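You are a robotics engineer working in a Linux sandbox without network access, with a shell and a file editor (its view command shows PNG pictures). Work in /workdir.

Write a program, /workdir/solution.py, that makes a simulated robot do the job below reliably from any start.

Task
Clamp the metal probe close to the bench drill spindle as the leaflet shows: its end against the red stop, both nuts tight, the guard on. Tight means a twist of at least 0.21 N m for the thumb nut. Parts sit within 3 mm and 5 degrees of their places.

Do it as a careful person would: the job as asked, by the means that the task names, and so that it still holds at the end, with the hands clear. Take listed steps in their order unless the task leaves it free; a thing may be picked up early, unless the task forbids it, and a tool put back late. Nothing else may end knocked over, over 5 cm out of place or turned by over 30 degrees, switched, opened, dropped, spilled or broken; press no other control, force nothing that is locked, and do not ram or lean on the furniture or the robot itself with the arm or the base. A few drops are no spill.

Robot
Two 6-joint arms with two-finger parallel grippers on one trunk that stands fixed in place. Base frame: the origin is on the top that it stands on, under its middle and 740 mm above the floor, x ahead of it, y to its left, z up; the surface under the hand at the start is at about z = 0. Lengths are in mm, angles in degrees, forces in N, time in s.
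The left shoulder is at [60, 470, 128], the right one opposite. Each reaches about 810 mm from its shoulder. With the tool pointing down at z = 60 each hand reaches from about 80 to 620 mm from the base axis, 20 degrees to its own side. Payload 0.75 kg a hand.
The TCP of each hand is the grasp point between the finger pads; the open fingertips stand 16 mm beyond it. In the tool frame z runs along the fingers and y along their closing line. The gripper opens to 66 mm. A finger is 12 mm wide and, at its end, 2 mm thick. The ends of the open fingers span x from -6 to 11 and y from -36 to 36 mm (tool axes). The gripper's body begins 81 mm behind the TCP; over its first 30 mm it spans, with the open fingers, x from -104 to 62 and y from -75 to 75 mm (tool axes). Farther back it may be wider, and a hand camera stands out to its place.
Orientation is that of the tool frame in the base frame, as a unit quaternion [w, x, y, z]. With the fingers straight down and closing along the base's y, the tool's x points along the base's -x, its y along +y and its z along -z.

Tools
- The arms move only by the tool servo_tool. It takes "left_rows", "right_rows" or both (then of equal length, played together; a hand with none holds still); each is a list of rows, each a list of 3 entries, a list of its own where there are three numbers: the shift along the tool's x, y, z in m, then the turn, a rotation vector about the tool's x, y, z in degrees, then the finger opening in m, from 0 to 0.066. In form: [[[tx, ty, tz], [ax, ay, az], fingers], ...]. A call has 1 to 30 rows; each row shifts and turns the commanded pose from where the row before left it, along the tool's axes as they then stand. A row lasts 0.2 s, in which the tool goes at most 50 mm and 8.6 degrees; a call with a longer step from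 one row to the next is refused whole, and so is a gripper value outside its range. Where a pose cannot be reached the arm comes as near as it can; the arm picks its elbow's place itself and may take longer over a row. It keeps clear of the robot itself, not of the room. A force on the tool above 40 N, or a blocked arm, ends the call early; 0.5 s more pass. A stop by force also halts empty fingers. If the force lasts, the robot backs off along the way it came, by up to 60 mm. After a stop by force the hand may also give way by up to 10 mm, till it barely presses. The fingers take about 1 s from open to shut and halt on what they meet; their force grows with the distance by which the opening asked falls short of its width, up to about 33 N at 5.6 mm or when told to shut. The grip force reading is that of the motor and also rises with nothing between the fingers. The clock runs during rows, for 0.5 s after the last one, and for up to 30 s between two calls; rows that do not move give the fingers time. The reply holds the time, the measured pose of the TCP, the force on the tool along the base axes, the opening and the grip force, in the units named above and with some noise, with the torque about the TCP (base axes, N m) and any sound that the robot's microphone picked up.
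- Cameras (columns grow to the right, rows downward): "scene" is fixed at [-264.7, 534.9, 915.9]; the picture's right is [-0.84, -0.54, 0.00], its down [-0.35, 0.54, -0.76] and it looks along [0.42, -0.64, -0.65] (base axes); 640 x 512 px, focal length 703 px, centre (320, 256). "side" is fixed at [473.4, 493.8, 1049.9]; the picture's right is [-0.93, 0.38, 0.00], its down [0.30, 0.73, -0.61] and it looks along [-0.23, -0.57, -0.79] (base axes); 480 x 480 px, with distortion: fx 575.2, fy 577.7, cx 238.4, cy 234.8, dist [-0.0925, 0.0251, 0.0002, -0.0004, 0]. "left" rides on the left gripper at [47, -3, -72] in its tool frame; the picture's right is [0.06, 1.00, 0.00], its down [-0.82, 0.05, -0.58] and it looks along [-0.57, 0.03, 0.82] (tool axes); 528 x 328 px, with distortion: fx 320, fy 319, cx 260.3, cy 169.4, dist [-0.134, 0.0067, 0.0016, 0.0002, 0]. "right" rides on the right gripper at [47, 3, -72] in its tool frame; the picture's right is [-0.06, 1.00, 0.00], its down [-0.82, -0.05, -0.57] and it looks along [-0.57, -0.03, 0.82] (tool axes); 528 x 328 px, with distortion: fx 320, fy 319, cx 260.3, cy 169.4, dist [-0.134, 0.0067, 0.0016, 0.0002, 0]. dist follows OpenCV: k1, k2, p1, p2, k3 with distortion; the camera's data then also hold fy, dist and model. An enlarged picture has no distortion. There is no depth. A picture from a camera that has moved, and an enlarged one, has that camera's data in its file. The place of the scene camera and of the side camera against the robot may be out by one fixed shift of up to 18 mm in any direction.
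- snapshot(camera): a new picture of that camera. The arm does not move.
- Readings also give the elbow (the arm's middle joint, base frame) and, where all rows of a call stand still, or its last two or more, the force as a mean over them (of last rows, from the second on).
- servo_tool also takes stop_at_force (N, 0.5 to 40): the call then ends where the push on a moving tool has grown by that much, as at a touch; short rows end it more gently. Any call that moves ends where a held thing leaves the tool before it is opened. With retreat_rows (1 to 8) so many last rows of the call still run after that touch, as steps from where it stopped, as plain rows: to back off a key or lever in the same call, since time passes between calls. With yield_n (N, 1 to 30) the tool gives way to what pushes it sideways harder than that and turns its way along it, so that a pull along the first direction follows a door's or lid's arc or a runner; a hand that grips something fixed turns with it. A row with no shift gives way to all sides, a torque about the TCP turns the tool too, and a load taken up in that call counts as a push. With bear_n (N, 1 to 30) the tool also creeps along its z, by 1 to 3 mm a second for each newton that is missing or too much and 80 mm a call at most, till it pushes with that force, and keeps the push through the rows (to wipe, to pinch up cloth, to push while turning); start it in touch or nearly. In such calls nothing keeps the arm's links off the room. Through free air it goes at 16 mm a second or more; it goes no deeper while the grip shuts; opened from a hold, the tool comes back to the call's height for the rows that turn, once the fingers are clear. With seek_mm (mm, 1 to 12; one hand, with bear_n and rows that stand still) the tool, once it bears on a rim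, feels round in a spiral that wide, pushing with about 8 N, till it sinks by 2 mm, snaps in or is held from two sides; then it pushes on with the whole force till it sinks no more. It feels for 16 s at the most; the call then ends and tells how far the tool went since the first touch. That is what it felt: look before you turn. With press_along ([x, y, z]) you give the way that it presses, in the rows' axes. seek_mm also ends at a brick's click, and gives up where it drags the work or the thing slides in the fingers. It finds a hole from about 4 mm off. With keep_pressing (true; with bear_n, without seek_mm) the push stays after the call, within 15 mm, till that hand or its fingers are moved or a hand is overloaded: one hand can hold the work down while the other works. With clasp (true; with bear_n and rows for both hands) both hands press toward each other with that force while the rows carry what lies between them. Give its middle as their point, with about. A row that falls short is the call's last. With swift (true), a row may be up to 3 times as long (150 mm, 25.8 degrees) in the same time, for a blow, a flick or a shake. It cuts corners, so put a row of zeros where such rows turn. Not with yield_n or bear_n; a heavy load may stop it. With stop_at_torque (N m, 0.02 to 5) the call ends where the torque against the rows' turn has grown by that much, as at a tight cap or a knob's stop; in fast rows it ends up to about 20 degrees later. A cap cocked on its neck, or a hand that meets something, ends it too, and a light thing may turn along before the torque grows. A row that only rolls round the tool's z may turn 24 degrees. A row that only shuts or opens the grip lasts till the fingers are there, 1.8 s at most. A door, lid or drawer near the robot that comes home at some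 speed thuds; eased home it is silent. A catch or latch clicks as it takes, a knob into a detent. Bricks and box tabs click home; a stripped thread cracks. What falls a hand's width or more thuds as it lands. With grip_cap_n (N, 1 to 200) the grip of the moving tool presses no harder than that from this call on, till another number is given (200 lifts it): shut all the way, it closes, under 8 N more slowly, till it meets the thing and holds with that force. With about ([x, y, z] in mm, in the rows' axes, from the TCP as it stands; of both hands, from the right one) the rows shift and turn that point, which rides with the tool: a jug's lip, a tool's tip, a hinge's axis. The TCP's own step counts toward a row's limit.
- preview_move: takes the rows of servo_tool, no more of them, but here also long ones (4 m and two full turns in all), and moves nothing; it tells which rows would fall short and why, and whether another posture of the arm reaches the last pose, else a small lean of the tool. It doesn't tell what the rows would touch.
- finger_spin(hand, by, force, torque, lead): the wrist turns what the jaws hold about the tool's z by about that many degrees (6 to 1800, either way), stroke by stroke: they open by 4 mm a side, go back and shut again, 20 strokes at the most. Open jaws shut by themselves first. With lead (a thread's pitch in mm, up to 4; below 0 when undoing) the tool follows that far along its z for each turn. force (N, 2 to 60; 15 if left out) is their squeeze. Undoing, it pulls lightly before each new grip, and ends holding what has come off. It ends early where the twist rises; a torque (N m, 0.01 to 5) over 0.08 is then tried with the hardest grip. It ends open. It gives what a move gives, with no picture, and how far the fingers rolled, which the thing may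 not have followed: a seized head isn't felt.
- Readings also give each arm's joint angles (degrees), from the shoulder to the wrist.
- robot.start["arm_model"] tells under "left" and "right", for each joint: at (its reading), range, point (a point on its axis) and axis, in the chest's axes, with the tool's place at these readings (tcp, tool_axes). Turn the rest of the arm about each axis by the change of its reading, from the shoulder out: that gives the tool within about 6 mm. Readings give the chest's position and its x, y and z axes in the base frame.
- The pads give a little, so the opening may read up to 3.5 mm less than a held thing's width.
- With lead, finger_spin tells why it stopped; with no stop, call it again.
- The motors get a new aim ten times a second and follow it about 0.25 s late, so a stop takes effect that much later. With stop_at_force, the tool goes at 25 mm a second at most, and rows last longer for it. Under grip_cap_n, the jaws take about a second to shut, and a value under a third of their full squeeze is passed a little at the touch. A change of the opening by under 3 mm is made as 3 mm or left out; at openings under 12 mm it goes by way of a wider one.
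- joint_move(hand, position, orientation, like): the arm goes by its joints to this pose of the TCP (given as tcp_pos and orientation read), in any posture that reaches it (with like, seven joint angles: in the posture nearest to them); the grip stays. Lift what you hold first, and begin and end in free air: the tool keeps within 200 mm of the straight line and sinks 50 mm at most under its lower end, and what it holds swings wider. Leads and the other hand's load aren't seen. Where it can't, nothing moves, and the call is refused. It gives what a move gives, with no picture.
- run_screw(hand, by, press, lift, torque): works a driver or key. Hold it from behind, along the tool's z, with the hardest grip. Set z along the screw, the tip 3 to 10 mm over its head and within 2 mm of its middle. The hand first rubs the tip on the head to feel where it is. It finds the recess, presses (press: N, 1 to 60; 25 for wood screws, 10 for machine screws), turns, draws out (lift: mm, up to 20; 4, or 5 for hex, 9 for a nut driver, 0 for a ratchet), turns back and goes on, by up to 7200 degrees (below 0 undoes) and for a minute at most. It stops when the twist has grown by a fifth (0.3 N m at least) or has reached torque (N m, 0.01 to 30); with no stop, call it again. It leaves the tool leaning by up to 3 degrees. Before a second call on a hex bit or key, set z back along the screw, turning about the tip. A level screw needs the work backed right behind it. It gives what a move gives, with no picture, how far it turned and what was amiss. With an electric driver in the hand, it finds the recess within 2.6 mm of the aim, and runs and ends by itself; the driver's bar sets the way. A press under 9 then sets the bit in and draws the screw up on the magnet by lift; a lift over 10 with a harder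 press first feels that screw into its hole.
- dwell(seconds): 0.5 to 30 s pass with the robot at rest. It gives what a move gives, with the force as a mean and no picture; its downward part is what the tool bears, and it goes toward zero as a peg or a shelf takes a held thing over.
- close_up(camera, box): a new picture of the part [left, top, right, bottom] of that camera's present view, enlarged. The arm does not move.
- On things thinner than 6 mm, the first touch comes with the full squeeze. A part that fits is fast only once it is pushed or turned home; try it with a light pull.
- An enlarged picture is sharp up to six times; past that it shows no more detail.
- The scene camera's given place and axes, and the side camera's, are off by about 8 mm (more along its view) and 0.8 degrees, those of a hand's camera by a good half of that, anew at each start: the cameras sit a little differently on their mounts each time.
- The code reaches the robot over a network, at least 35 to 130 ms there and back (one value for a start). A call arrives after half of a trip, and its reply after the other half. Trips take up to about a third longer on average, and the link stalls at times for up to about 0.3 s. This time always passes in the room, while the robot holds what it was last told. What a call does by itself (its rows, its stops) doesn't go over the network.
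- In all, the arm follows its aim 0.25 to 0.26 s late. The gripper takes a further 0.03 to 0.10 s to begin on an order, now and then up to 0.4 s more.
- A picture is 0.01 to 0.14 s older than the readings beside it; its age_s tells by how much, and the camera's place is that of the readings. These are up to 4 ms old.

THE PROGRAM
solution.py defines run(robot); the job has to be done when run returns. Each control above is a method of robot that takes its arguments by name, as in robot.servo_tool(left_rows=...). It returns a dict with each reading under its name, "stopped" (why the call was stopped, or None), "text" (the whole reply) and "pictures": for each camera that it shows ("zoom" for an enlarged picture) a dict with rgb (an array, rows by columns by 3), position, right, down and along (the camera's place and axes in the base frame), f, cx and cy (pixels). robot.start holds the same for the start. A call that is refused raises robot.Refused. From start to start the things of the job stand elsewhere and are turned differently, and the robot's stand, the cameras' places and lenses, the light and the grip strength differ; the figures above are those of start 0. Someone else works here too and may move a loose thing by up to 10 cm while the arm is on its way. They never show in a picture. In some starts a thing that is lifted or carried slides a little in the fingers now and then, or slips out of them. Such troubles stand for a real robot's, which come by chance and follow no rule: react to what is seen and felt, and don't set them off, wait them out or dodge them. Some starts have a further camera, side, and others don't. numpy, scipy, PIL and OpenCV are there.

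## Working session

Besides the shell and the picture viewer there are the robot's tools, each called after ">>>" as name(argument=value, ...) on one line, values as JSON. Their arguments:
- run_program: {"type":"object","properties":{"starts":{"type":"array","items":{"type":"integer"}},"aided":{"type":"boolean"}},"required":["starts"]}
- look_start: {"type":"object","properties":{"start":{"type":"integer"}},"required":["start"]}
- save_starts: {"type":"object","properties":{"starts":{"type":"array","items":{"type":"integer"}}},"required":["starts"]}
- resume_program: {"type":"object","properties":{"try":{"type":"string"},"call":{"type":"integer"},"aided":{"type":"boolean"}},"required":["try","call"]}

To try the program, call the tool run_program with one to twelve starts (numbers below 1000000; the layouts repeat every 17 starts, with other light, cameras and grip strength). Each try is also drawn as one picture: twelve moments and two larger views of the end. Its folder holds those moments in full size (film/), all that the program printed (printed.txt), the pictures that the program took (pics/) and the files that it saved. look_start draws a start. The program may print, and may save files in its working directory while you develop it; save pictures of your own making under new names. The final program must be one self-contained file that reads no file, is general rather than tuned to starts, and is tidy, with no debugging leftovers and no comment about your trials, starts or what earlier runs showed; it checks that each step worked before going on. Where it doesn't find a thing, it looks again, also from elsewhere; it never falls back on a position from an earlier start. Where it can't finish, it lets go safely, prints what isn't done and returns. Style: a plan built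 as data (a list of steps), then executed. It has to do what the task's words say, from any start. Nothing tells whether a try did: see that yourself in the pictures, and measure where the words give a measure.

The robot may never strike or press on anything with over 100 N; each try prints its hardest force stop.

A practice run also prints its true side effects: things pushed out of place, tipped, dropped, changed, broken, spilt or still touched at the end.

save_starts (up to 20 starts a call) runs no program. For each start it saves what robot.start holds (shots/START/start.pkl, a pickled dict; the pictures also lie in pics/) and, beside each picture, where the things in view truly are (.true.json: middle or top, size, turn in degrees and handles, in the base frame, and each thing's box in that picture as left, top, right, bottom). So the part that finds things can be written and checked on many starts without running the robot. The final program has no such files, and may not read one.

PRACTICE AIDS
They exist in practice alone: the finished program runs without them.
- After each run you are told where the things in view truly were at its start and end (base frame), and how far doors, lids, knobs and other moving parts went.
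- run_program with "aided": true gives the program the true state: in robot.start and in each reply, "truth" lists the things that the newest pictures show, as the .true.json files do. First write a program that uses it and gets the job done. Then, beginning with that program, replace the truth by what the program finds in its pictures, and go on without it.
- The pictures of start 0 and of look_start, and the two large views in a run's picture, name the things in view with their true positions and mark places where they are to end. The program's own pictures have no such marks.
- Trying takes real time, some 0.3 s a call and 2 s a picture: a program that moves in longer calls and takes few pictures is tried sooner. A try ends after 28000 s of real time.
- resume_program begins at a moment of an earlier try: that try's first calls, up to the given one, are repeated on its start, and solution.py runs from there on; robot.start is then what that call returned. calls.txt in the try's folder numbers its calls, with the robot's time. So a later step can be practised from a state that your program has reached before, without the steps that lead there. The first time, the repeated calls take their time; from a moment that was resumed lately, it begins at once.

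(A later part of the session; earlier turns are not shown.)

```bash
cd /workdir; ls; ls src dev; wc -l src/*.py solution.py; ls runs | tail -5
```

```text
__pycache__
dev
ov.py
pics
runs
shots
solution.py
src
start0
dev:
base.py
c1.py
c2.py
cal.py
cal_008_start1.pkl
cal_008_start2.pkl
cal_008_start3.pkl
cal_008_start4.pkl
d1.py
d2.py
dry.py
e1.py
e10.py
e2.py
e3.py
e4.py
e5.py
e7.py
e8.py
e9.py
ed.py
ev.sh
f1.py
g1.py
h1.py
h2.py
hooks.py
k1.py
k2.py
k3.py
k4.py
k_008_start1.pkl
k_008_start2.pkl
k_008_start3.pkl
k_008_start4.pkl
leaflets.json
lf.py
lf2.py
lib.py
m1.py
mk.sh
mock.py
mocks.sh
mont.py
mover.py
n1.py
o1.py
p1.py
p2.py
p3.py
p4.py
pp.pkl
pp2.pkl
pp3.pkl
r1.py
r2.py
replay.py
resume.py
sh.py
show.py
src_bak_014
src_bak_015
src_bak_016
src_bak_023
src_bak_024
src_bak_025
strapstat.sh
t1.py
t2.py
t3.py
t4.py
t5.py
t6.py
t7.py
t8.py
t9.py
unused.py
v1.py
v2.py
v3.py
v4.py
v5.py
v6.py
x13.py
x15.py
x16.py
xv.py
y1.py
y2.py
y3.py
y4.py
y5.py
z1.py
z2.py

src:
10_geom.py
20_shape.py
30_models.py
35_kinds.py
40_view.py
45_find.py
50_kin.py
60_room.py
70_arm.py
80_bench.py
85_choose.py
90_job.py
   121 src/10_geom.py
   141 src/20_shape.py
   126 src/30_models.py
    73 src/35_kinds.py
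   174 src/40_view.py
   248 src/45_find.py
   135 src/50_kin.py
   148 src/60_room.py
   224 src/70_arm.py
   293 src/80_bench.py
   170 src/85_choose.py
   624 src/90_job.py
  2433 solution.py
  4910 total
026_start447
026_start448
026_start449
026_start450
026_start451
```

```bash
cd /workdir; cat src/70_arm.py
```

```text
# --------------------------------------------------------------------------- the arm


def camera_pose(picture):
    return frame(np.transpose([picture['right'], picture['down'], picture['along']]), picture['position'])


class Arm:
    """One arm and its camera. All poses that go in and out are true ones, as far as it is calibrated."""

    FRICTION = np.array([0.14, 0.36, 0.38, 0.17, 0.16, 0.13])  # by how much each moving joint trails its aim
    GAZE = unit((-0.43, 0.0, 0.9))  # the way from the camera to the middle of its free view

    def __init__(self, robot, side, room):
        self.robot, self.side, self.room = robot, side, room
        self.reply = robot.start
        self.chain = Chain(robot.start['arm_model'][side], np.array(robot.start['chest position']))
        self.calibration = Calibration(self.chain, inv(self.read()) @ camera_pose(robot.start['pictures'][side]))
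        self.aim = self.home = self.read()
        self.opening = self.width
        self.goal = self.chain.joints(self.aim)
        self.sag, self.drag, self.adrift = np.zeros(6), np.zeros(6), False
        self.held, self.in_hand, self.held_width = None, None, 0.0
        self.picture_readings, self.picture_shift = None, np.zeros(3)
        self.gains = white_balance(robot.start['pictures'][side]['rgb'])

    # ----- readings

    def read(self):
        w, *vector = self.reply[f'{self.side}_orientation']
        return frame(Rotation.from_quat([*vector, w]).as_matrix(), self.reply[f'{self.side}_tcp_pos'])

    @property
    def readings(self):
        return self.chain.joints(self.read())

    @property
    def pose(self):
        return self.calibration.true(self.readings)

    @property
    def bound_for(self):
        return self.calibration.true(self.goal)

    @property
    def width(self):
        return self.reply[f'{self.side}_gripper_width']

    @property
    def slipped(self):
        return self.held is not None and self.width < max(self.held_width - 3.5, min(self.held_width - 0.8, 0.2))

    def torque_about(self, point):
        lever = (self.pose[:3, 3] - point) / 1000
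        return self.reply[f'{self.side}_wrist_torque'] + np.cross(lever, self.reply[f'{self.side}_ft_force'])

    def space(self, opening=None):
        load = None if self.held is None else carry(self.in_hand, self.held.kind.shape.points)
        return Space(self.chain, self.room.points(self.held), self.room.floor,
                     self.width if opening is None else opening, load)

    # ----- moving

    def aims(self, goals):
        """What to command so that the joints come to read these angles, one after the other."""
        out = []
        for q in goals:
            self.drag = np.clip(self.drag + (q - self.goal) / 0.1, -1, 1)
            self.goal = q
            out.append(self.chain.links(q + self.sag + self.drag * self.FRICTION)[-1])
        return out

    def rows(self, aims, longest):
        """The rows that take the command through these poses, each so many times the usual row at most."""
        rows, last = [], self.aim
        for aim in aims:
            step = untwist(inv(last) @ aim)
            count = int(max(np.linalg.norm(step[:3]) / 48, np.linalg.norm(step[3:]) / 8.4) / longest) + 1
            for pose in [between(last, aim, (k + 1) / count) for k in range(count)]:
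                step, last = untwist(inv(last) @ pose).round(6), pose
                rows.append([(step[:3] / 1000).tolist(), step[3:].tolist(), self.opening / 1000])
        return rows

    def play(self, aims, **options):
        """Command these poses row by row; tell why the arm stopped early, if it did."""
        rows, self.aim = self.rows(aims, 3 if options.get('swift') else 1), aims[-1]
        for first in range(0, len(rows), 30):
            self.reply = self.robot.servo_tool(**{f'{self.side}_rows': rows[first:first + 30]}, **options)
            if self.reply['stopped']:
                log('STOP', self.reply['stopped'], self.width, self.reply['right_ft_force'])  #dev
                self.aim, self.goal, self.adrift = self.read(), self.readings, True
                if 'left the tool' in self.reply['stopped']:
                    self.held_width = np.inf
                break
        if self.slipped:
            raise Trouble(f'the {self.held.kind.name} slipped out of the fingers')
        return self.reply['stopped']

    def may_reach(self, pose):
        """Whether the robot, which keeps clear of itself, would let the tool come to a pose near its foot."""
        nearer = shift(*3 * unit((self.chain.shoulder - pose[:3, 3]) * [1, 1, 0])) @ pose
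        above, end = (self.calibration.readings(raised(nearer, rise)) for rise in (120, 0))
        way = [*np.linspace(self.goal, above, 7)[1:], end]
        rows = self.rows([self.chain.links(q + self.sag)[-1] for q in way], np.inf)
        return f'{len(rows)} (row' not in self.robot.preview_move(**{f'{self.side}_rows': rows})['text']

    def follow(self, poses, **options):
        return self.play(self.aims([self.calibration.readings(pose) for pose in poses]), **options)

    def line(self, start, end, pace):
        """Poses along a straight line, pace mm apart at most."""
        step = untwist(inv(start) @ end)
        count = int(max(np.linalg.norm(step[:3]), 3 * np.linalg.norm(step[3:])) / pace) + 1
        return [between(start, end, (k + 1) / count) for k in range(count)]

    def glide(self, *ends, pace=8.0, **options):
        """Go on from the last goal along straight lines."""
        poses = [pose for a, b in zip([self.bound_for, *ends], ends) for pose in self.line(a, b, pace)]
        return self.follow(poses + poses[-1:], **options)

    def learn_sag(self, share):
        """In free air, take a share of what the joints fall short by as their sag.

        A stop moves the command unseen; then the joints tell where the command stands instead.
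        """
        if self.adrift:
            self.goal, self.adrift = self.readings, False
            self.aim = self.aims([self.goal])[0]
        self.sag = np.clip(self.sag + np.clip(share * (self.goal - self.readings), -1, 1), -3, 3)

    def way_to(self, target):
        """The corners of a free way to a pose, in joint angles, or None. A load is carried as low as can be."""
        space = self.space(max(self.width, self.opening))
        margins = [(22, 20), (15, 45), (15, 100)] * (self.held is not None) + [(22, 400), (15, 400), (10, 400)]
        ways = (space.route(self.chain.joints(self.pose), self.chain.joints(target), clearance, headroom)
                for clearance, headroom in margins if space.gaps(target).min() > 0)
        return next(filter(None, ways), None)

    def travel(self, target):
        """Go to a pose through free air."""
        self.learn_sag(0)
        way = self.way_to(target)
        if way is None:
            raise Trouble('there is no free way for the arm')
        poses = []
        for a, b in zip(way, way[1:]):
            count = int(max(np.linalg.norm((b - a) * REACHES) / 30, np.abs(b - a).max() / 7)) + 2
            shares = np.linspace(0, 1, count + 1)[1:]
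            shares = (shares + np.sin(shares * np.pi / 2) ** 2) / 2
            poses += [self.chain.links(a + share * (b - a))[-1] for share in [*shares, 1.0]]
        if self.follow(poses):
            raise Trouble('the arm met something on its way')
        far_off = np.linalg.norm((self.pose - target)[:3, 3]) > 6
        log('  far off', (self.pose - target)[:3, 3], self.sag) if far_off else None  #dev
        self.learn_sag(0.8 if far_off else 0.5)
        if far_off and self.follow([target] * 2):
            raise Trouble('the arm met something on its way')

    def settle(self, target, way, point=TIP, tolerance=0.8):
        """Come to rest at a pose along a way, and come again till a point of the tool is on it."""
        before = shift(*-10 * unit(way)) @ target
        goal = self.calibration.readings(target)
        run_up = self.calibration.readings(before) - goal
        run_up = np.where(np.abs(run_up) < 0.7, np.copysign(0.7, run_up), run_up)
        stopped = self.follow([*self.line(self.bound_for, before, 8), *self.line(before, target, 3.4), target])
        for attempt in range(5):
            miss = carry(self.pose, point) - carry(target, point)
            along = miss @ unit(way)
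            across = np.linalg.norm(miss - along * unit(way))
            log('  settle', attempt, miss, round(np.linalg.norm(untwist(inv(target) @ self.pose)[3:]), 2), self.sag)  #dev
            if stopped or np.linalg.norm(miss) > 15:
                self.sag = np.zeros(6)
                raise Trouble('the arm does not get where it should')
            if attempt == 4 or (across < tolerance * (1 + 0.15 * attempt) and abs(along) < 1.6):
                return
            self.learn_sag(0.7)
            stopped = self.play(self.aims([goal + share * run_up for share in (1, 1, 0.6, 0.3, 0, 0)]))

    def grip(self, opening):
        self.opening = float(np.clip(opening, 0, FULL_OPENING))
        self.play([self.aim])

    # ----- looking

    def view(self, picture):
        camera = camera_pose(picture)
        camera[:3, 3] += self.picture_shift
        self.picture_readings = self.chain.joints(camera @ inv(self.calibration.given_mount))
        tool = self.calibration.true(self.picture_readings)
        blockers = moved(finger_planes(round(self.width)), tool)
        rgb = np.minimum(np.asarray(picture['rgb']) * self.gains, 255 * self.gains.min())
        view = View({**picture, 'rgb': rgb}, tool @ self.calibration.mount, blockers)
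        dump(view, tool, self)  #dev
        return view

    def look(self):
        picture = self.robot.snapshot(camera=self.side)['pictures'][self.side]
        self.picture_shift = (self.read() @ self.calibration.given_mount)[:3, 3] - picture['position']
        return self.view(picture)

    def zoom(self, view, points, margin=12):
        """An enlarged picture of where these points lie in a view."""
        pixels = view.project(points)
        low, high = pixels.min(axis=0) - margin, pixels.max(axis=0) + margin
        half = view.size / 2 * np.clip(((high - low) / view.size).max(), 0.2, 1.0)
        middle = np.clip((low + high) / 2, half, view.size - half)
        box = [int(round(v)) for v in (*(middle - half), *(middle + half))]
        return self.view(self.robot.close_up(camera=self.side, box=box)['pictures']['zoom'])

    def viewpoint(self, point, distance, bearing, leans):
        """A free pose from which the camera sees a point, from this bearing if it can; or None."""
        space, bodies, options = self.space(), self.room.bodies(self.held), []
        for yaw, lean, further in itertools.product(range(0, 360, 20), leans, (0, 50, 100)):
            pose = turn(z=yaw) @ turn(y=lean) @ DOWN
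            pose = shift(*point - carry(pose, self.calibration.mount[:3, 3] + (distance + further) * self.GAZE)) @ pose
            if self.chain.slack(pose) > 6:
                options.append((abs(wrap(yaw - bearing)) + further + 2 * leans.index(lean), pose))
        for _, pose in sorted(options, key=lambda option: option[0]):
            eye = carry(pose, self.calibration.mount[:3, 3])
            if min(space.gaps(pose)[1:]) > 28 and not hidden((point + 45 * EZ)[None], eye, bodies, 5.0)[0]:
                return pose
        return None
```

```bash
cd /workdir; cat src/90_job.py
```

```text
# --------------------------------------------------------------------------- turning nuts

TIGHT = 0.21  # N m


class Spinner:
    """Turns one thumb nut clockwise, stroke by stroke, with the hand leaning as the drill lets it."""

    def __init__(self, fitter, step):
        self.fitter, self.bench, self.arm, self.step = fitter, fitter.bench, fitter.arm, step
        self.nut = min((part for part in fitter.room.parts if part.kind is NUT),
                       key=lambda part: np.linalg.norm((part.pose - self.seat)[:2, 3]))
        self.height = (inv(self.seat) @ self.nut.pose)[2, 3]
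        self.angle, self.grasp, self.first = self.longest_stroke()
        self.seated, self.friction = False, None

    @property
    def seat(self):
        return self.bench.plate @ self.step.goal

    def longest_stroke(self):
        """The longest free stroke round the nut: its angle, the grasp, and the angle at which it begins."""
        step, options = self.step, []
        for grasp in grasps(NUT):
            if grasp.pinch is NUT.pinches[0] and abs(grasp.lean - step.lean) <= 10:
                space = self.fitter.chooser.space(grasp, self.nut)
                tools = [self.seat @ turn(z=-angle) @ grasp.tool for angle in range(0, 360, 5)]
                free = [space.ease([tool, raised(tool, step.rise + 4)]) > 3 for tool in tools]
                for first, tool in enumerate(tools):
                    count = [*np.roll(free, -first)[:34], False].index(False) - 1
                    if count > 3 and space.ease([back(tool, STANDOFF)]) > 0:
                        options.append((5 * count, grasp, 5 * first))
        if not options:
            raise Trouble('there is no room to turn the thumb nut')
        return max(options, key=lambda option: option[0] - abs(option[1].lean - step.lean))

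    def at(self, angle, press=0.0):
        """The tool's pose so far into a stroke."""
        return raised(self.seat @ turn(z=-self.first - angle) @ self.grasp.tool, self.height - press)

    def approach(self):
        arm = self.arm
        log('  stroke', self.angle, self.grasp.lean, arm.chain.joints(self.at(0)))  #dev
        arm.opening = self.grasp.opening
        arm.travel(back(self.at(0), STANDOFF))
        self.bench.sight_plate(arm.look())
        arm.settle(back(self.at(0), 15), self.at(0)[:3, 2], inv(self.grasp.tool)[:3, 3])
        arm.glide(self.at(0), pace=4)

    def look(self):
        """See how high the nut stands. It is seated when it is down, or nearly so and has not followed the strokes."""
        nut, views = self.nut, self.fitter.views_of(self.nut)
        fit = fit_shape(NUT.shape, views, nut.pose, [1, 1, 3, 2, 2, 1], 2.0, self.bench.room.bodies(nut))
        log('  nut', untwist(inv(self.seat) @ fit.pose), round(fit.score, 2), truth(self.arm, 'thumb nut'))  #dev
        seen = (inv(self.seat) @ fit.pose)[2, 3] if fit.score > 0.45 else self.height
        self.seated = seen < (2.0 if self.seated or seen > self.height + 0.6 else 0.3)
        self.height = max(seen, -0.5)

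    def swing_back(self, gripped=True):
        """Open the jaws and go back to where a stroke begins."""
        arm = self.arm
        missed = gripped and abs(arm.width - self.grasp.pinch.width) > 4
        reached = np.clip(self.angle / 2 + wrap(heading(self.at(0) @ inv(arm.pose)) - self.angle / 2), 0, self.angle)
        self.height -= PITCH * reached / 360 * gripped
        self.nut.pose = raised(self.seat, self.height)
        arm.grip(self.grasp.opening)
        arm.follow([self.at(angle) for angle in [*np.linspace(reached, 0, int(reached / 20) + 2)[1:], 0]], swift=True)
        arm.learn_sag(0.3)
        if missed:
            raise Trouble('the jaws have missed the thumb nut')

    def run_down(self):
        """A quick stroke, which ends where the nut resists."""
        arm, high = self.arm, self.height > 1.2
        press, stroke = 3 if self.height > self.step.rise - 1.5 else 1, self.angle if high else min(self.angle, 90)
        poses = [self.at(angle, press) for angle in np.linspace(0, stroke, int(stroke / 8) + 2)[1:]]
        arm.opening = 0.0
        self.seated = bool(arm.follow([arm.bound_for, *poses], stop_at_torque=0.3 if high else 0.22))
        log('  turned', 0, arm.reply['clock'], round(self.height, 1), arm.width)  #dev
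        self.swing_back()

    def feel(self, opening):
        """Make a slow stroke, and give the torques about the nut that are read on the way, evened out."""
        arm, torques = self.arm, []
        arm.opening = opening
        for angle in np.arange(0, min(self.angle, 44), 2.0):
            arm.follow([self.at(angle)] * 3)
            torques.append(arm.torque_about(self.nut.pose[:3, 3])[2])
            log('  tighter', 0, 0, round(torques[-1], 2), arm.width) if not opening else None  #dev
        log('  FELT', np.array(torques))  #dev
        self.swing_back(gripped=not opening)
        return ndimage.uniform_filter1d(torques[1:], 4)

    def draw_up(self):
        """A slow stroke; give the nut's highest torque. The joints' friction is what it reads with open jaws."""
        if self.friction is None:
            self.friction = self.feel(self.grasp.opening)
        torque = (self.feel(0.0) - self.friction).max()
        self.seated = torque > 0.08
        return torque


# --------------------------------------------------------------------------- handling parts


class Fitter:
    """Takes parts up and puts them where they belong."""

    TRIES = 10
    PATIENCE = 900.0  # s after which a step is not tried again
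    AT_STOP = 1.8  # the gap between the probe's end and the stop that the camera cannot tell from none

    def __init__(self, bench):
        self.bench, self.arm, self.room = bench, bench.arm, bench.room
        self.chooser = Chooser(bench)
        self.grasp, self.origin = None, None
        self.probe_gap, self.doubts = 0.0, []

    @property
    def hold(self):
        """The grasp as it has turned out."""
        return self.grasp._replace(tool=inv(self.arm.in_hand))

    @property
    def overhang(self):
        """How much lower the held part may hang, once it has swung round in the fingers."""
        return min(self.arm.held.kind.size / 2, 35)

    # ----- measuring

    def views_of(self, part):
        view = self.arm.look()
        return [view, self.arm.zoom(view, carry(part.pose, part.kind.shape.points))]

    def measure(self, part):
        """Fit a part that lies loose; tell how far it is from where it was thought to be, and if it is flipped."""
        views, blockers = self.views_of(part), self.room.bodies(part, self.room.fixed.get('rest'))
        if part.kind is PROBE:
            fit, flipped = fit_probe(views, [part.pose], [4, 4, 0.1, 0.1, 0.1, 4], blockers), False
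        else:
            others = [shift(*5 * way) @ part.pose for way in ring(6)]
            others += [spun(part.pose, part.kind.middle, angle) for angle in (-16, -8, 8, 16)]
            for guesses, quarters in (([part.pose], False), ([part.pose, *others], True)):
                fit, flipped = fit_any_way_up(part.kind, views, guesses, [4, 4, 0.7, 1, 1, 8], blockers, quarters)
                if fit.score > (0.66 if part.kind is STRAP else 0.56) and not flipped:
                    break
        moved_by = np.linalg.norm(carry(fit.pose, part.kind.middle) - part.middle)
        log('  measure', untwist(fit.pose), round(fit.score, 2), round(moved_by, 1), 'FLIPPED' * flipped)  #dev
        if fit.score < 0.42:
            return np.inf, False
        part.pose, part.merit = laid_flat(part.kind, fit.pose), Bench.SURE
        if not flipped:
            part.pose = raised(part.pose, carry(fit.pose, part.kind.middle)[2] - part.middle[2])
        return moved_by, flipped

    def range_probe(self, probe):
        """One view does not tell how high a thin rod lies: take two, side by side."""
        arm, here, views = self.arm, self.arm.bound_for, []
        for side in (-1, 1):
            poses = [raised(here, 25) @ shift(y=aside * side) for aside in (30, 20, 10, 0)]
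            arm.travel(next((pose for pose in poses if arm.space().ease([pose]) > 0), here))
            views.append(arm.look())
        arm.travel(here)
        rays = carry(probe.pose, [-PROBE_HALF * EZ, PROBE_HALF * EZ]) - probe.seen_from
        rays /= rays[:, 2:]
        blockers = self.room.bodies(probe, self.room.fixed.get('rest'))
        for levels in ([(z, z) for z in range(2, 52, 6)], itertools.permutations(range(2, 52, 8), 2)):
            ends = [probe.seen_from + rays * (np.array(pair) - probe.seen_from[2])[:, None] for pair in levels]
            guesses = [probe.pose, *(probe_pose((a + b) / 2, b - a) for a, b in ends)]
            fit = fit_probe(views, guesses, [5, 5, 5, 4, 4, 4], blockers)
            log('  ranged', fit.pose[:3, 3], round(90 - tilt(fit.pose), 1), round(fit.score, 2))  #dev
            if fit.score > 0.45:
                break
        else:
            return np.inf
        level, along = fit.pose[2, 3], fit.pose[:3, 2]
        for usual in (PROBE_RADIUS, PROBE_RADIUS + PROBE.level, PLATE_HEIGHT + PROBE_HEIGHT):
            if abs(level - usual) < 5 and abs(along[2]) < 0.035:
                level, along = usual, along * [1, 1, 0]
        probe.pose = probe_pose((*fit.pose[:2, 3], level), along)
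        probe.pose = probe.pose @ shift(z=probe_slide(views, probe.pose) or 0.0)
        probe.seen_from = views[-1].eye
        if level == PROBE_RADIUS + PROBE.level:
            self.room.fixed['rest'] = Solid.of(PROBE_REST, probe.pose, 5)
        return 0.0

    def measure_held(self):
        """Fit the part in the fingers; tell how far it has slid."""
        arm, part = self.arm, self.arm.held
        part.pose = arm.pose @ arm.in_hand
        views = self.views_of(part)
        tool = views[0].pose @ inv(arm.calibration.mount)
        for view in views:
            view.blockers = moved(finger_planes(round(arm.width + 2)), tool)
            view.pose = views[0].pose
        guess = tool @ arm.in_hand
        fit = self.fit_held_probe(views, guess) if part.kind is PROBE else self.fit_held(views, guess, tool)
        change = untwist(inv(guess) @ fit.pose)
        log('  held', change, round(fit.score, 2), 'width', arm.width)  #dev
        self.bench.sight_plate(views[0])
        if fit.score < 0.3:
            return np.inf
        arm.in_hand, part.pose = inv(tool) @ fit.pose, fit.pose
        return np.linalg.norm(change[:3]) + 0.3 * np.linalg.norm(change[3:])

    def fit_held(self, views, guess, tool):
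        """Where a part does not show as it should, try it slid in the fingers, and then swung round in them."""
        shape, doubt = self.arm.held.kind.shape, in_axes([2, 1, 2, 1.5, 3, 1.5], self.arm.in_hand)
        pivot, best = carry(inv(guess) @ tool, TIP - 2 * EZ), Fit(guess)
        for slides in ([(0, 0, 0)], itertools.product((-4, 0, 4), (-3, 0, 4, 8), (-12, 0, 12)),
                       itertools.product((0,), (0, 4), [*range(-84, -20, 12), *range(24, 90, 12)])):
            poses = [shift(*aside * tool[:3, 0] - down * EZ) @ turned(guess, pivot, pitch * tool[:3, 1])
                     for aside, down, pitch in slides]
            fit = max((fit_shape(shape, views, pose, doubt, 2.0) for pose in poses), key=lambda f: f.score * f.support)
            if len(poses) > 1:
                fit = fit_shape(shape, views, fit.pose, doubt, 2.0)
            if fit.score > best.score + 0.06:
                best = fit
            if best.score > 0.56:
                break
        return best

    def fit_held_probe(self, views, guess):
        """An end that shows much nearer than it should tells that the probe has sunk in the fingers."""
        fit = best_fit(PROBE.shape, views, [guess], [1, 0.05, 0.05, 0.05, 0.05, 1.5], 2.0)
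        slide = probe_slide(views, fit.pose) or 0.0
        log('  slide', round(slide, 1))  #dev
        ends = carry(fit.pose, [PROBE_HALF * EZ, -PROBE_HALF * EZ])
        sight = ends[np.argmax(ends @ views[0].pose[:3, 2])] - views[0].eye
        sunk = slide * (sight @ fit.pose[:3, 2]) * sight[2] / (sight[:2] @ sight[:2])
        fit.pose = fit.pose @ shift(z=slide) if abs(slide) < 2 else raised(fit.pose, -np.clip(sunk, 0, 10))
        return fit

    def sits(self, step, part):
        """Whether the camera shows a part in its place."""
        goal = nearest(part.kind.alike(self.bench.plate @ step.goal), part.pose)
        if part.kind is PROBE:
            return self.probe_sits(part, goal)
        views, blockers = self.views_of(part), self.room.bodies(part)
        fit, _ = fit_any_way_up(part.kind, views, [goal, part.pose], [2, 2, 2, 2, 2, 3], blockers)
        off = untwist(inv(goal) @ fit.pose)
        log('  result', off, round(fit.score, 2))  #dev
        if fit.score > 0.42:
            part.pose = fit.pose
        askew = np.abs(off[3:]).max() > (10 if part.kind is COLLAR else 5)
        return fit.score > 0.42 and np.all(np.abs(off[:3]) < (3.4, 3.4, 2.8)) and not askew

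    def probe_sits(self, probe, goal):
        """Whether the probe lies along the grooves, with its end near the stop; note how near."""
        stop = next(part for part in self.room.parts if part.kind is STOP and part.mounted)
        views, blockers = self.views_of(stop), self.room.bodies(probe, stop)
        at_stop = fit_shape(STOP.shape, views, stop.pose, [2, 2, 0.05, 0.05, 0.05, 0.05], 2.0,
                            blockers + moved(probe.bodies, goal))
        goal = shift(*(at_stop.pose - stop.pose)[:3, 3]) @ goal
        fit = best_fit(PROBE.shape, views[:1], [goal], [3, 0.05, 0.05, 0.05, 0.05, 2], 2.0, blockers)
        off, slide = untwist(inv(goal) @ fit.pose), probe_slide(views, fit.pose)
        log('  result', off, round(fit.score, 2), 'end', slide, 'stop', (at_stop.pose - stop.pose)[:3, 3], round(at_stop.score, 2))  #dev
        probe.seen_from, self.probe_gap = views[0].eye, np.inf if slide is None else abs(slide)
        return fit.score > 0.4 and abs(off[0]) < 2 and np.abs(off[3:]).max() < 1.5 and self.probe_gap < 5

    # ----- taking up and putting down

    def pick(self, part, grasp, tool):
        """Look at a part from close by, take it, and lift it."""
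        arm, name = self.arm, part.kind.name
        self.chooser.shunned.append(tool)
        arm.opening = FULL_OPENING
        arm.travel(back(tool, STANDOFF))
        moved_by, flipped = (self.range_probe(part), False) if part.kind is PROBE else self.measure(part)
        if flipped:
            self.bench.make_sure(part)
            raise Trouble(f'the {name} lies the other way round')
        if moved_by > 12:
            self.bench.find_again(part)
            raise Trouble(f'the {name} is not where it was')
        tool = nearest(grasp.sides(part.kind, part.pose) or [tool], tool)
        if self.chooser.space(grasp, part, part.pose).ease([tool, back(tool, 32)]) < Space.LEAST:
            raise Trouble(f'the {name} lies otherwise than it seemed to')
        try:
            tool = self.close_on(part, grasp, tool)
< truncated lines 281-315 >
...oint)[1]) @ in_hand  # midway between the fingers
        return tool

    def release(self):
        """Let go, and draw the hand back."""
        arm = self.arm
        arm.held.pose, arm.held = arm.pose @ arm.in_hand, None
        arm.grip(self.grasp.opening)
        arm.glide(back(arm.bound_for, STANDOFF), pace=10)

    def set_down(self, pose):
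        """Put the held part on the bench at this pose; where it hangs askew, lower it till the bench bears it."""
        arm, part = self.arm, self.arm.held
        tool = self.chooser.best_side(part, pose, self.grasp)[1]
        if tool is None:
            raise Trouble(f'the {part.kind.name} cannot be put down there')
        pose, hanging = tool @ inv(self.grasp.tool), self.overhang
        arm.travel(raised(tool, HOVER + hanging))
        shows = self.measure_held() < np.inf
        flat = pose @ inv(arm.in_hand)
        if shows and self.chooser.space(self.grasp).ease([raised(flat, 1.5), raised(flat, HOVER)]) > -2:
            arm.glide(raised(flat, HOVER + hanging / 2), raised(flat, 6))
            arm.glide(raised(flat, -1), pace=4)
        else:
            hanging = max(part.kind.lowest(pose) - part.kind.lowest(tool @ arm.in_hand), 0) if shows else hanging
            for rise in np.linspace(hanging + 3, -1, int(hanging / 3) + 2):
                arm.glide(raised(tool, rise), pace=5)
                log('  touch', round(rise, 1), round((arm.pose - tool)[2, 3] - rise, 1))  #dev
                if (arm.pose - tool)[2, 3] - rise > 5:
                    break
        self.release()
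        part.pose, part.seen_from = pose, carry(arm.pose, arm.calibration.mount[:3, 3])

    def put_back(self):
        """Put the held part where it lay, or else on some free spot, or else straight down."""
        arm, part, chooser = self.arm, self.arm.held, self.chooser
        kind, spots = part.kind, self.bench.spots(part)
        poses = itertools.chain([self.origin] if kind is PROBE or kind.lowest(self.origin) < 2 else [],
                                *(chooser.stations(part, kind.rests[number], spots) for number in tippings(kind)))
        roomy = (pose for pose in poses if chooser.best_side(part, pose, self.grasp)[0] >= 0)
        for pose in itertools.chain(itertools.islice(roomy, 30), [self.origin]):
            tool = chooser.best_side(part, pose, self.grasp)[1]
            if tool is not None and arm.way_to(raised(tool, HOVER + self.overhang)):
                return self.set_down(pose)
        arm.glide(raised(arm.bound_for, -kind.lowest(arm.pose @ arm.in_hand)), pace=4, stop_at_force=15)
        self.release()

    def fetch(self, step):
        """Take up a part for a step, in a grasp with which it can be put in its place."""
        bench, chooser = self.bench, self.chooser
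        bench.search(bench.plate[:3, 3], lambda: [step.kind] * (not bench.loose(step.kind)))
        parts = [part for part in bench.loose(step.kind) if bench.on_plate(part.middle)] or bench.loose(step.kind)
        if not parts:
            raise Trouble(f'no {step.kind.name} is to be seen')
        endings = chooser.endings(step, parts[0])
        for _ in range(5):
            (_, grasp, tool), part = max(((chooser.direct(endings, part, part.pose), part) for part in parts),
                                         key=lambda option: option[0][0])
            if grasp is not None:
                log('direct', part.middle, grasp.lean, grasp.cost)  #dev
                return self.pick(part, grasp, tool)
            detour = chooser.detour(endings, parts)
            if detour is None:
                break
            part, grasp, tool, put, pose = detour
            log('detour', part.middle, grasp[2:], put.lean, untwist(pose))  #dev
            self.pick(part, grasp, tool)
            self.grasp, parts = put, [part]
            self.set_down(pose)
        chooser.least = Space.LEAST + 1
        for part in parts:
            bench.find_again(part)
        raise Trouble(f'there is no way to hold the {step.kind.name}')

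    # ----- fitting

    def height(self, step):
        """How far the held part stands above its place."""
        return (self.arm.pose @ self.arm.in_hand)[2, 3] - (self.bench.plate @ step.goal)[2, 3]

    def line_up(self, step):
        """Bring a part to rest just over its pin; give the tool's pose with the part in its place."""
        arm, bench, loosely = self.arm, self.bench, step._replace(goal=raised(step.goal, 1.5))
        if arm.held is None:
            self.fetch(step)
        ease, tool = self.chooser.place_side(loosely, arm.held, self.hold)
        if ease > Space.LEAST:
            place = raised(inv(bench.plate) @ tool @ arm.in_hand, -1.5)
            arm.travel(raised(tool, step.rise + HOVER))
            for attempt in range(5):
                slid = self.measure_held()
                tool = bench.plate @ place @ inv(arm.in_hand)
                if slid == np.inf or self.chooser.space(self.grasp).ease([raised(tool, 1.5)]) < Space.LEAST:
                    break
                if attempt == 4 or attempt and slid < 0.9:
                    return tool
                if slid > 3:
                    arm.glide(raised(tool, step.rise + 14))
                arm.settle(raised(tool, step.rise + 4), -EZ, arm.in_hand[:3, 3])
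        self.put_back()
        raise Trouble(f'the {step.kind.name} has slid too far in the fingers')

    def lower(self, step, tool, height, past):
        """Push the part down to a height, feeling round for the hole if it halts above; tell if it got past."""
        arm = self.arm
        arm.glide(raised(tool, height), pace=4)
        log('  down', height, round(self.height(step), 1), untwist(inv(tool) @ arm.pose), arm.reply['right_ft_force'])  #dev
        for radius in (1.2, 2.2, 3.2):
            if self.height(step) < past:
                return True
            arm.follow([shift(*radius * way) @ raised(tool, height) for way in [*ring(10), 0 * EX]])
            log('  wiggled', radius, round(self.height(step), 1), untwist(inv(tool) @ arm.pose), arm.reply['right_ft_force'])  #dev
        return self.height(step) < past

    def slide_on(self, step):
        """Put a part on its pins."""
        arm = self.arm
        tool = self.line_up(step)
        for height, past in [*((entry - 11, entry - 5.5) for entry in step.entries if entry > 11), (-4, 2.5)]:
            if not self.lower(step, tool, height, past):
                arm.glide(raised(tool, step.rise + HOVER))
                raise Trouble(f'the {step.kind.name} does not go onto its pin')
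        arm.glide(tool)
        self.leave(step)

    def lay_in(self, step):
        """Lower the probe into the grooves, between the stop and the spindle, and push it to the stop."""
        arm, along = self.arm, self.bench.plate[:3, 1]
        tool = self.line_up(step._replace(goal=shift(y=2.0) @ step.goal))
        arm.glide(raised(tool, -2), pace=3)
        log('  down', untwist(inv(tool) @ arm.pose), arm.reply['right_ft_force'])  #dev
        if self.height(step) > 4:
            arm.glide(raised(tool, step.rise + HOVER))
            self.put_back()
            raise Trouble('the probe does not go down into the grooves')
        arm.glide(shift(*-7 * along) @ raised(tool, -1), pace=1.5)
        log('  slid', untwist(inv(tool) @ arm.pose), arm.reply['right_ft_force'])  #dev
        self.leave(step)
        if self.probe_gap > self.AT_STOP:
            self.push_home(step)

    def push_home(self, step):
        """Before the probe is clamped, see that it still touches the stop; slide it there if it does not."""
        arm, probe = self.arm, next(part for part in self.room.parts if part.kind is PROBE and part.mounted)
        endings = self.chooser.endings(step, probe)
        for pushes_left in reversed(range(4 if endings else 0)):
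            grasp = endings[0][2]
            tool = self.chooser.place_side(step, probe, grasp)[1]
            arm.opening = FULL_OPENING
            arm.travel(back(tool, STANDOFF))
            if self.confirm(step, probe) and self.probe_gap < self.AT_STOP or not pushes_left:
                return
            arm.travel(back(tool, STANDOFF))
            arm.opening = grasp.opening
            arm.settle(back(tool, 22), tool[:3, 2])
            arm.glide(tool, pace=4)
            arm.grip(0)
            arm.glide(shift(*-6 * self.bench.plate[:3, 1]) @ tool, pace=1.5)
            arm.grip(grasp.opening)
            arm.glide(back(arm.bound_for, STANDOFF), pace=10)

    def leave(self, step):
        """Let the part go and see that it is in its place."""
        part = self.arm.held
        self.release()
        if not self.confirm(step, part):
            raise Trouble(f'the {part.kind.name} does not sit in its place')

    def confirm(self, step, part):
        """Look, if need be from elsewhere, whether a part is in its place."""
        self.arm.grip(FULL_OPENING)
        bearing, goal = heading(self.arm.pose @ inv(DOWN)), self.bench.plate @ step.goal
        for aside in (0, 30, -30):
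            if aside:
                self.bench.look_at(carry(goal, part.kind.middle), 170, bearing + aside, (15, 30, 0))
            if self.sits(step, part):
                part.pose, part.mounted = goal, True
                return True
        return False

    def tighten(self, step):
        """Run a nut down onto its seat, and turn it on till two strokes have shown it tight."""
        spinner, torques = Spinner(self, step), []
        spinner.approach()
        try:
            for count in range(int(14 * 360 / spinner.angle)):
                if spinner.seated or count % 4 == 0:
                    spinner.look()
                if not spinner.seated:
                    spinner.run_down()
                    continue
                torques.append(spinner.draw_up())
                log('  TWISTS', np.array(torques)); spinner.look()  #dev
                firm = sorted(torque for torque in torques if torque > TIGHT / 2)
                if len(firm) > 1 and firm[-2] > TIGHT * (1.5 if len(firm) < 8 else 1):
                    print(f'{step.title}: tight at {firm[-2]:.2f} N m')
                    return
                if len(firm) == 8:
                    self.doubts.append(f'{step.title}: the jaws slip at {firm[-2]:.2f} N m')
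                    return
            raise Trouble('the thumb nut does not come tight')
        finally:
            self.arm.grip(spinner.grasp.opening)
            self.arm.glide(back(self.arm.bound_for, STANDOFF), pace=10)

    # ----- going on after trouble

    def recover(self, step):
        """Look for a part that has left the fingers; tell if it has fallen into its place."""
        arm, part = self.arm, self.arm.held
        if not arm.slipped:
            return False
        part.pose, arm.held = arm.pose @ arm.in_hand, None
        goal = self.bench.plate @ step.goal
        if np.linalg.norm((part.pose - goal)[:2, 3]) < 8:
            arm.grip(self.grasp.opening)
            arm.glide(back(arm.bound_for, STANDOFF), pace=10)
            if self.confirm(step, part):
                return True
        arm.grip(FULL_OPENING)
        self.bench.find_again(part)
        return False

    def do(self, step):
        """Carry a step out, and try again where it goes wrong."""
        began, self.chooser.least = self.arm.reply['clock'], 0.0
        for tries_left in reversed(range(self.TRIES)):
            try:
                return self.recover(step) or step.action(self, step)
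            except Exception as trouble:  # whatever spoils one try, the next starts from new pictures
                if not isinstance(trouble, Trouble): import traceback; print(traceback.format_exc())  #dev
                print(f'{step.title}: {trouble}')
                if not tries_left or self.arm.reply['clock'] - began > self.PATIENCE:
                    raise

    def stand_back(self):
        """Put down what the hand holds, and take it clear of the work."""
        arm = self.arm
        try:
            if arm.held is not None and not arm.slipped:
                self.put_back()
        finally:
            arm.held = None
            arm.grip(FULL_OPENING)
            arm.travel(arm.home)


# --------------------------------------------------------------------------- the job


class Step(NamedTuple):
    title: str
    action: Callable
    kind: Kind
    goal: np.ndarray  # the part's pose on the plate
    entries: tuple  # the heights over its place at which the part meets its pins
    lean: float = 35.0  # the lean of the hand that shows the part best

    @property
    def rise(self):
        return self.entries[0]


def on_studs(title, action, kind, level, pins, lean=35.0):
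    return [Step(f'{title} {which}', action, kind, shift(STUD_X, y, level), tuple(top - level for top in pins), lean)
            for which, y in zip(('by the drill', 'by the end stop'), STUD_YS)]


PROBE_PLACE = shift(PROBE_X, STOP_Y + STOP_RADIUS + PROBE_HALF, PROBE_HEIGHT) @ ON_SIDE

PLAN = [
    *on_studs('Fit the cradle', Fitter.slide_on, CRADLE, 0.0, (STUD_HEIGHT, GUIDE_HEIGHT)),
    Step('Fit the end stop', Fitter.slide_on, STOP, shift(PROBE_X, STOP_Y), (STOP_PIN_HEIGHT,), lean=0.0),
    Step('Lay the probe in', Fitter.lay_in, PROBE, PROBE_PLACE, (16,), lean=10.0),
    *on_studs('Fit the strap', Fitter.slide_on, STRAP, 25.5, (STUD_HEIGHT, GUIDE_HEIGHT), lean=20.0),
    *on_studs('Fit the collar', Fitter.slide_on, COLLAR, 35.5, (STUD_HEIGHT,), lean=15.0),
    *on_studs('Put on the thumb nut', Fitter.slide_on, NUT, THREAD_HEIGHT, (STUD_HEIGHT,)),
    Step('See that the probe is at the stop', Fitter.push_home, PROBE, PROBE_PLACE, (16,), lean=10.0),
    *on_studs('Tighten the thumb nut', Fitter.tighten, NUT, 44.5, (THREAD_HEIGHT,)),
    Step('Fit the guard', Fitter.slide_on, GUARD, shift(GUARD_X, GUARD_Y), (GUARD_PIN_HEIGHT,), lean=45.0),
]


def run(robot):
    bench = Bench(robot)
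    fitter = Fitter(bench)
    left = list(PLAN)
    first = load_state(bench)  #dev
    left = left[first or 0:]  #dev
    if first is not None: bench.survey = lambda: None  #dev
    try:
        bench.survey()
        while left:
            save_state(bench, len(PLAN) - len(left))  #dev
            if len(PLAN) - len(left) >= DEV['until']: return  #dev
            log('=====', left[0].title)  #dev
            fitter.do(left[0])
            left.pop(0)
    except Exception as trouble:
        if not isinstance(trouble, Trouble): import traceback; print(traceback.format_exc())  #dev
        print(f'Giving up: {trouble}')
    save_state(bench, 99)  #dev
    try:
        fitter.stand_back()
    except Exception as trouble:
        print(f'The hand cannot stand back: {trouble}')
    undone = [*fitter.doubts, *(step.title for step in left)]
    if fitter.probe_gap > Fitter.AT_STOP:
        undone.append('The pictures do not show that the probe touches the stop')
    print('Not done: ' + '; '.join(undone) if undone else 'The probe is clamped and the guard is on.')
```

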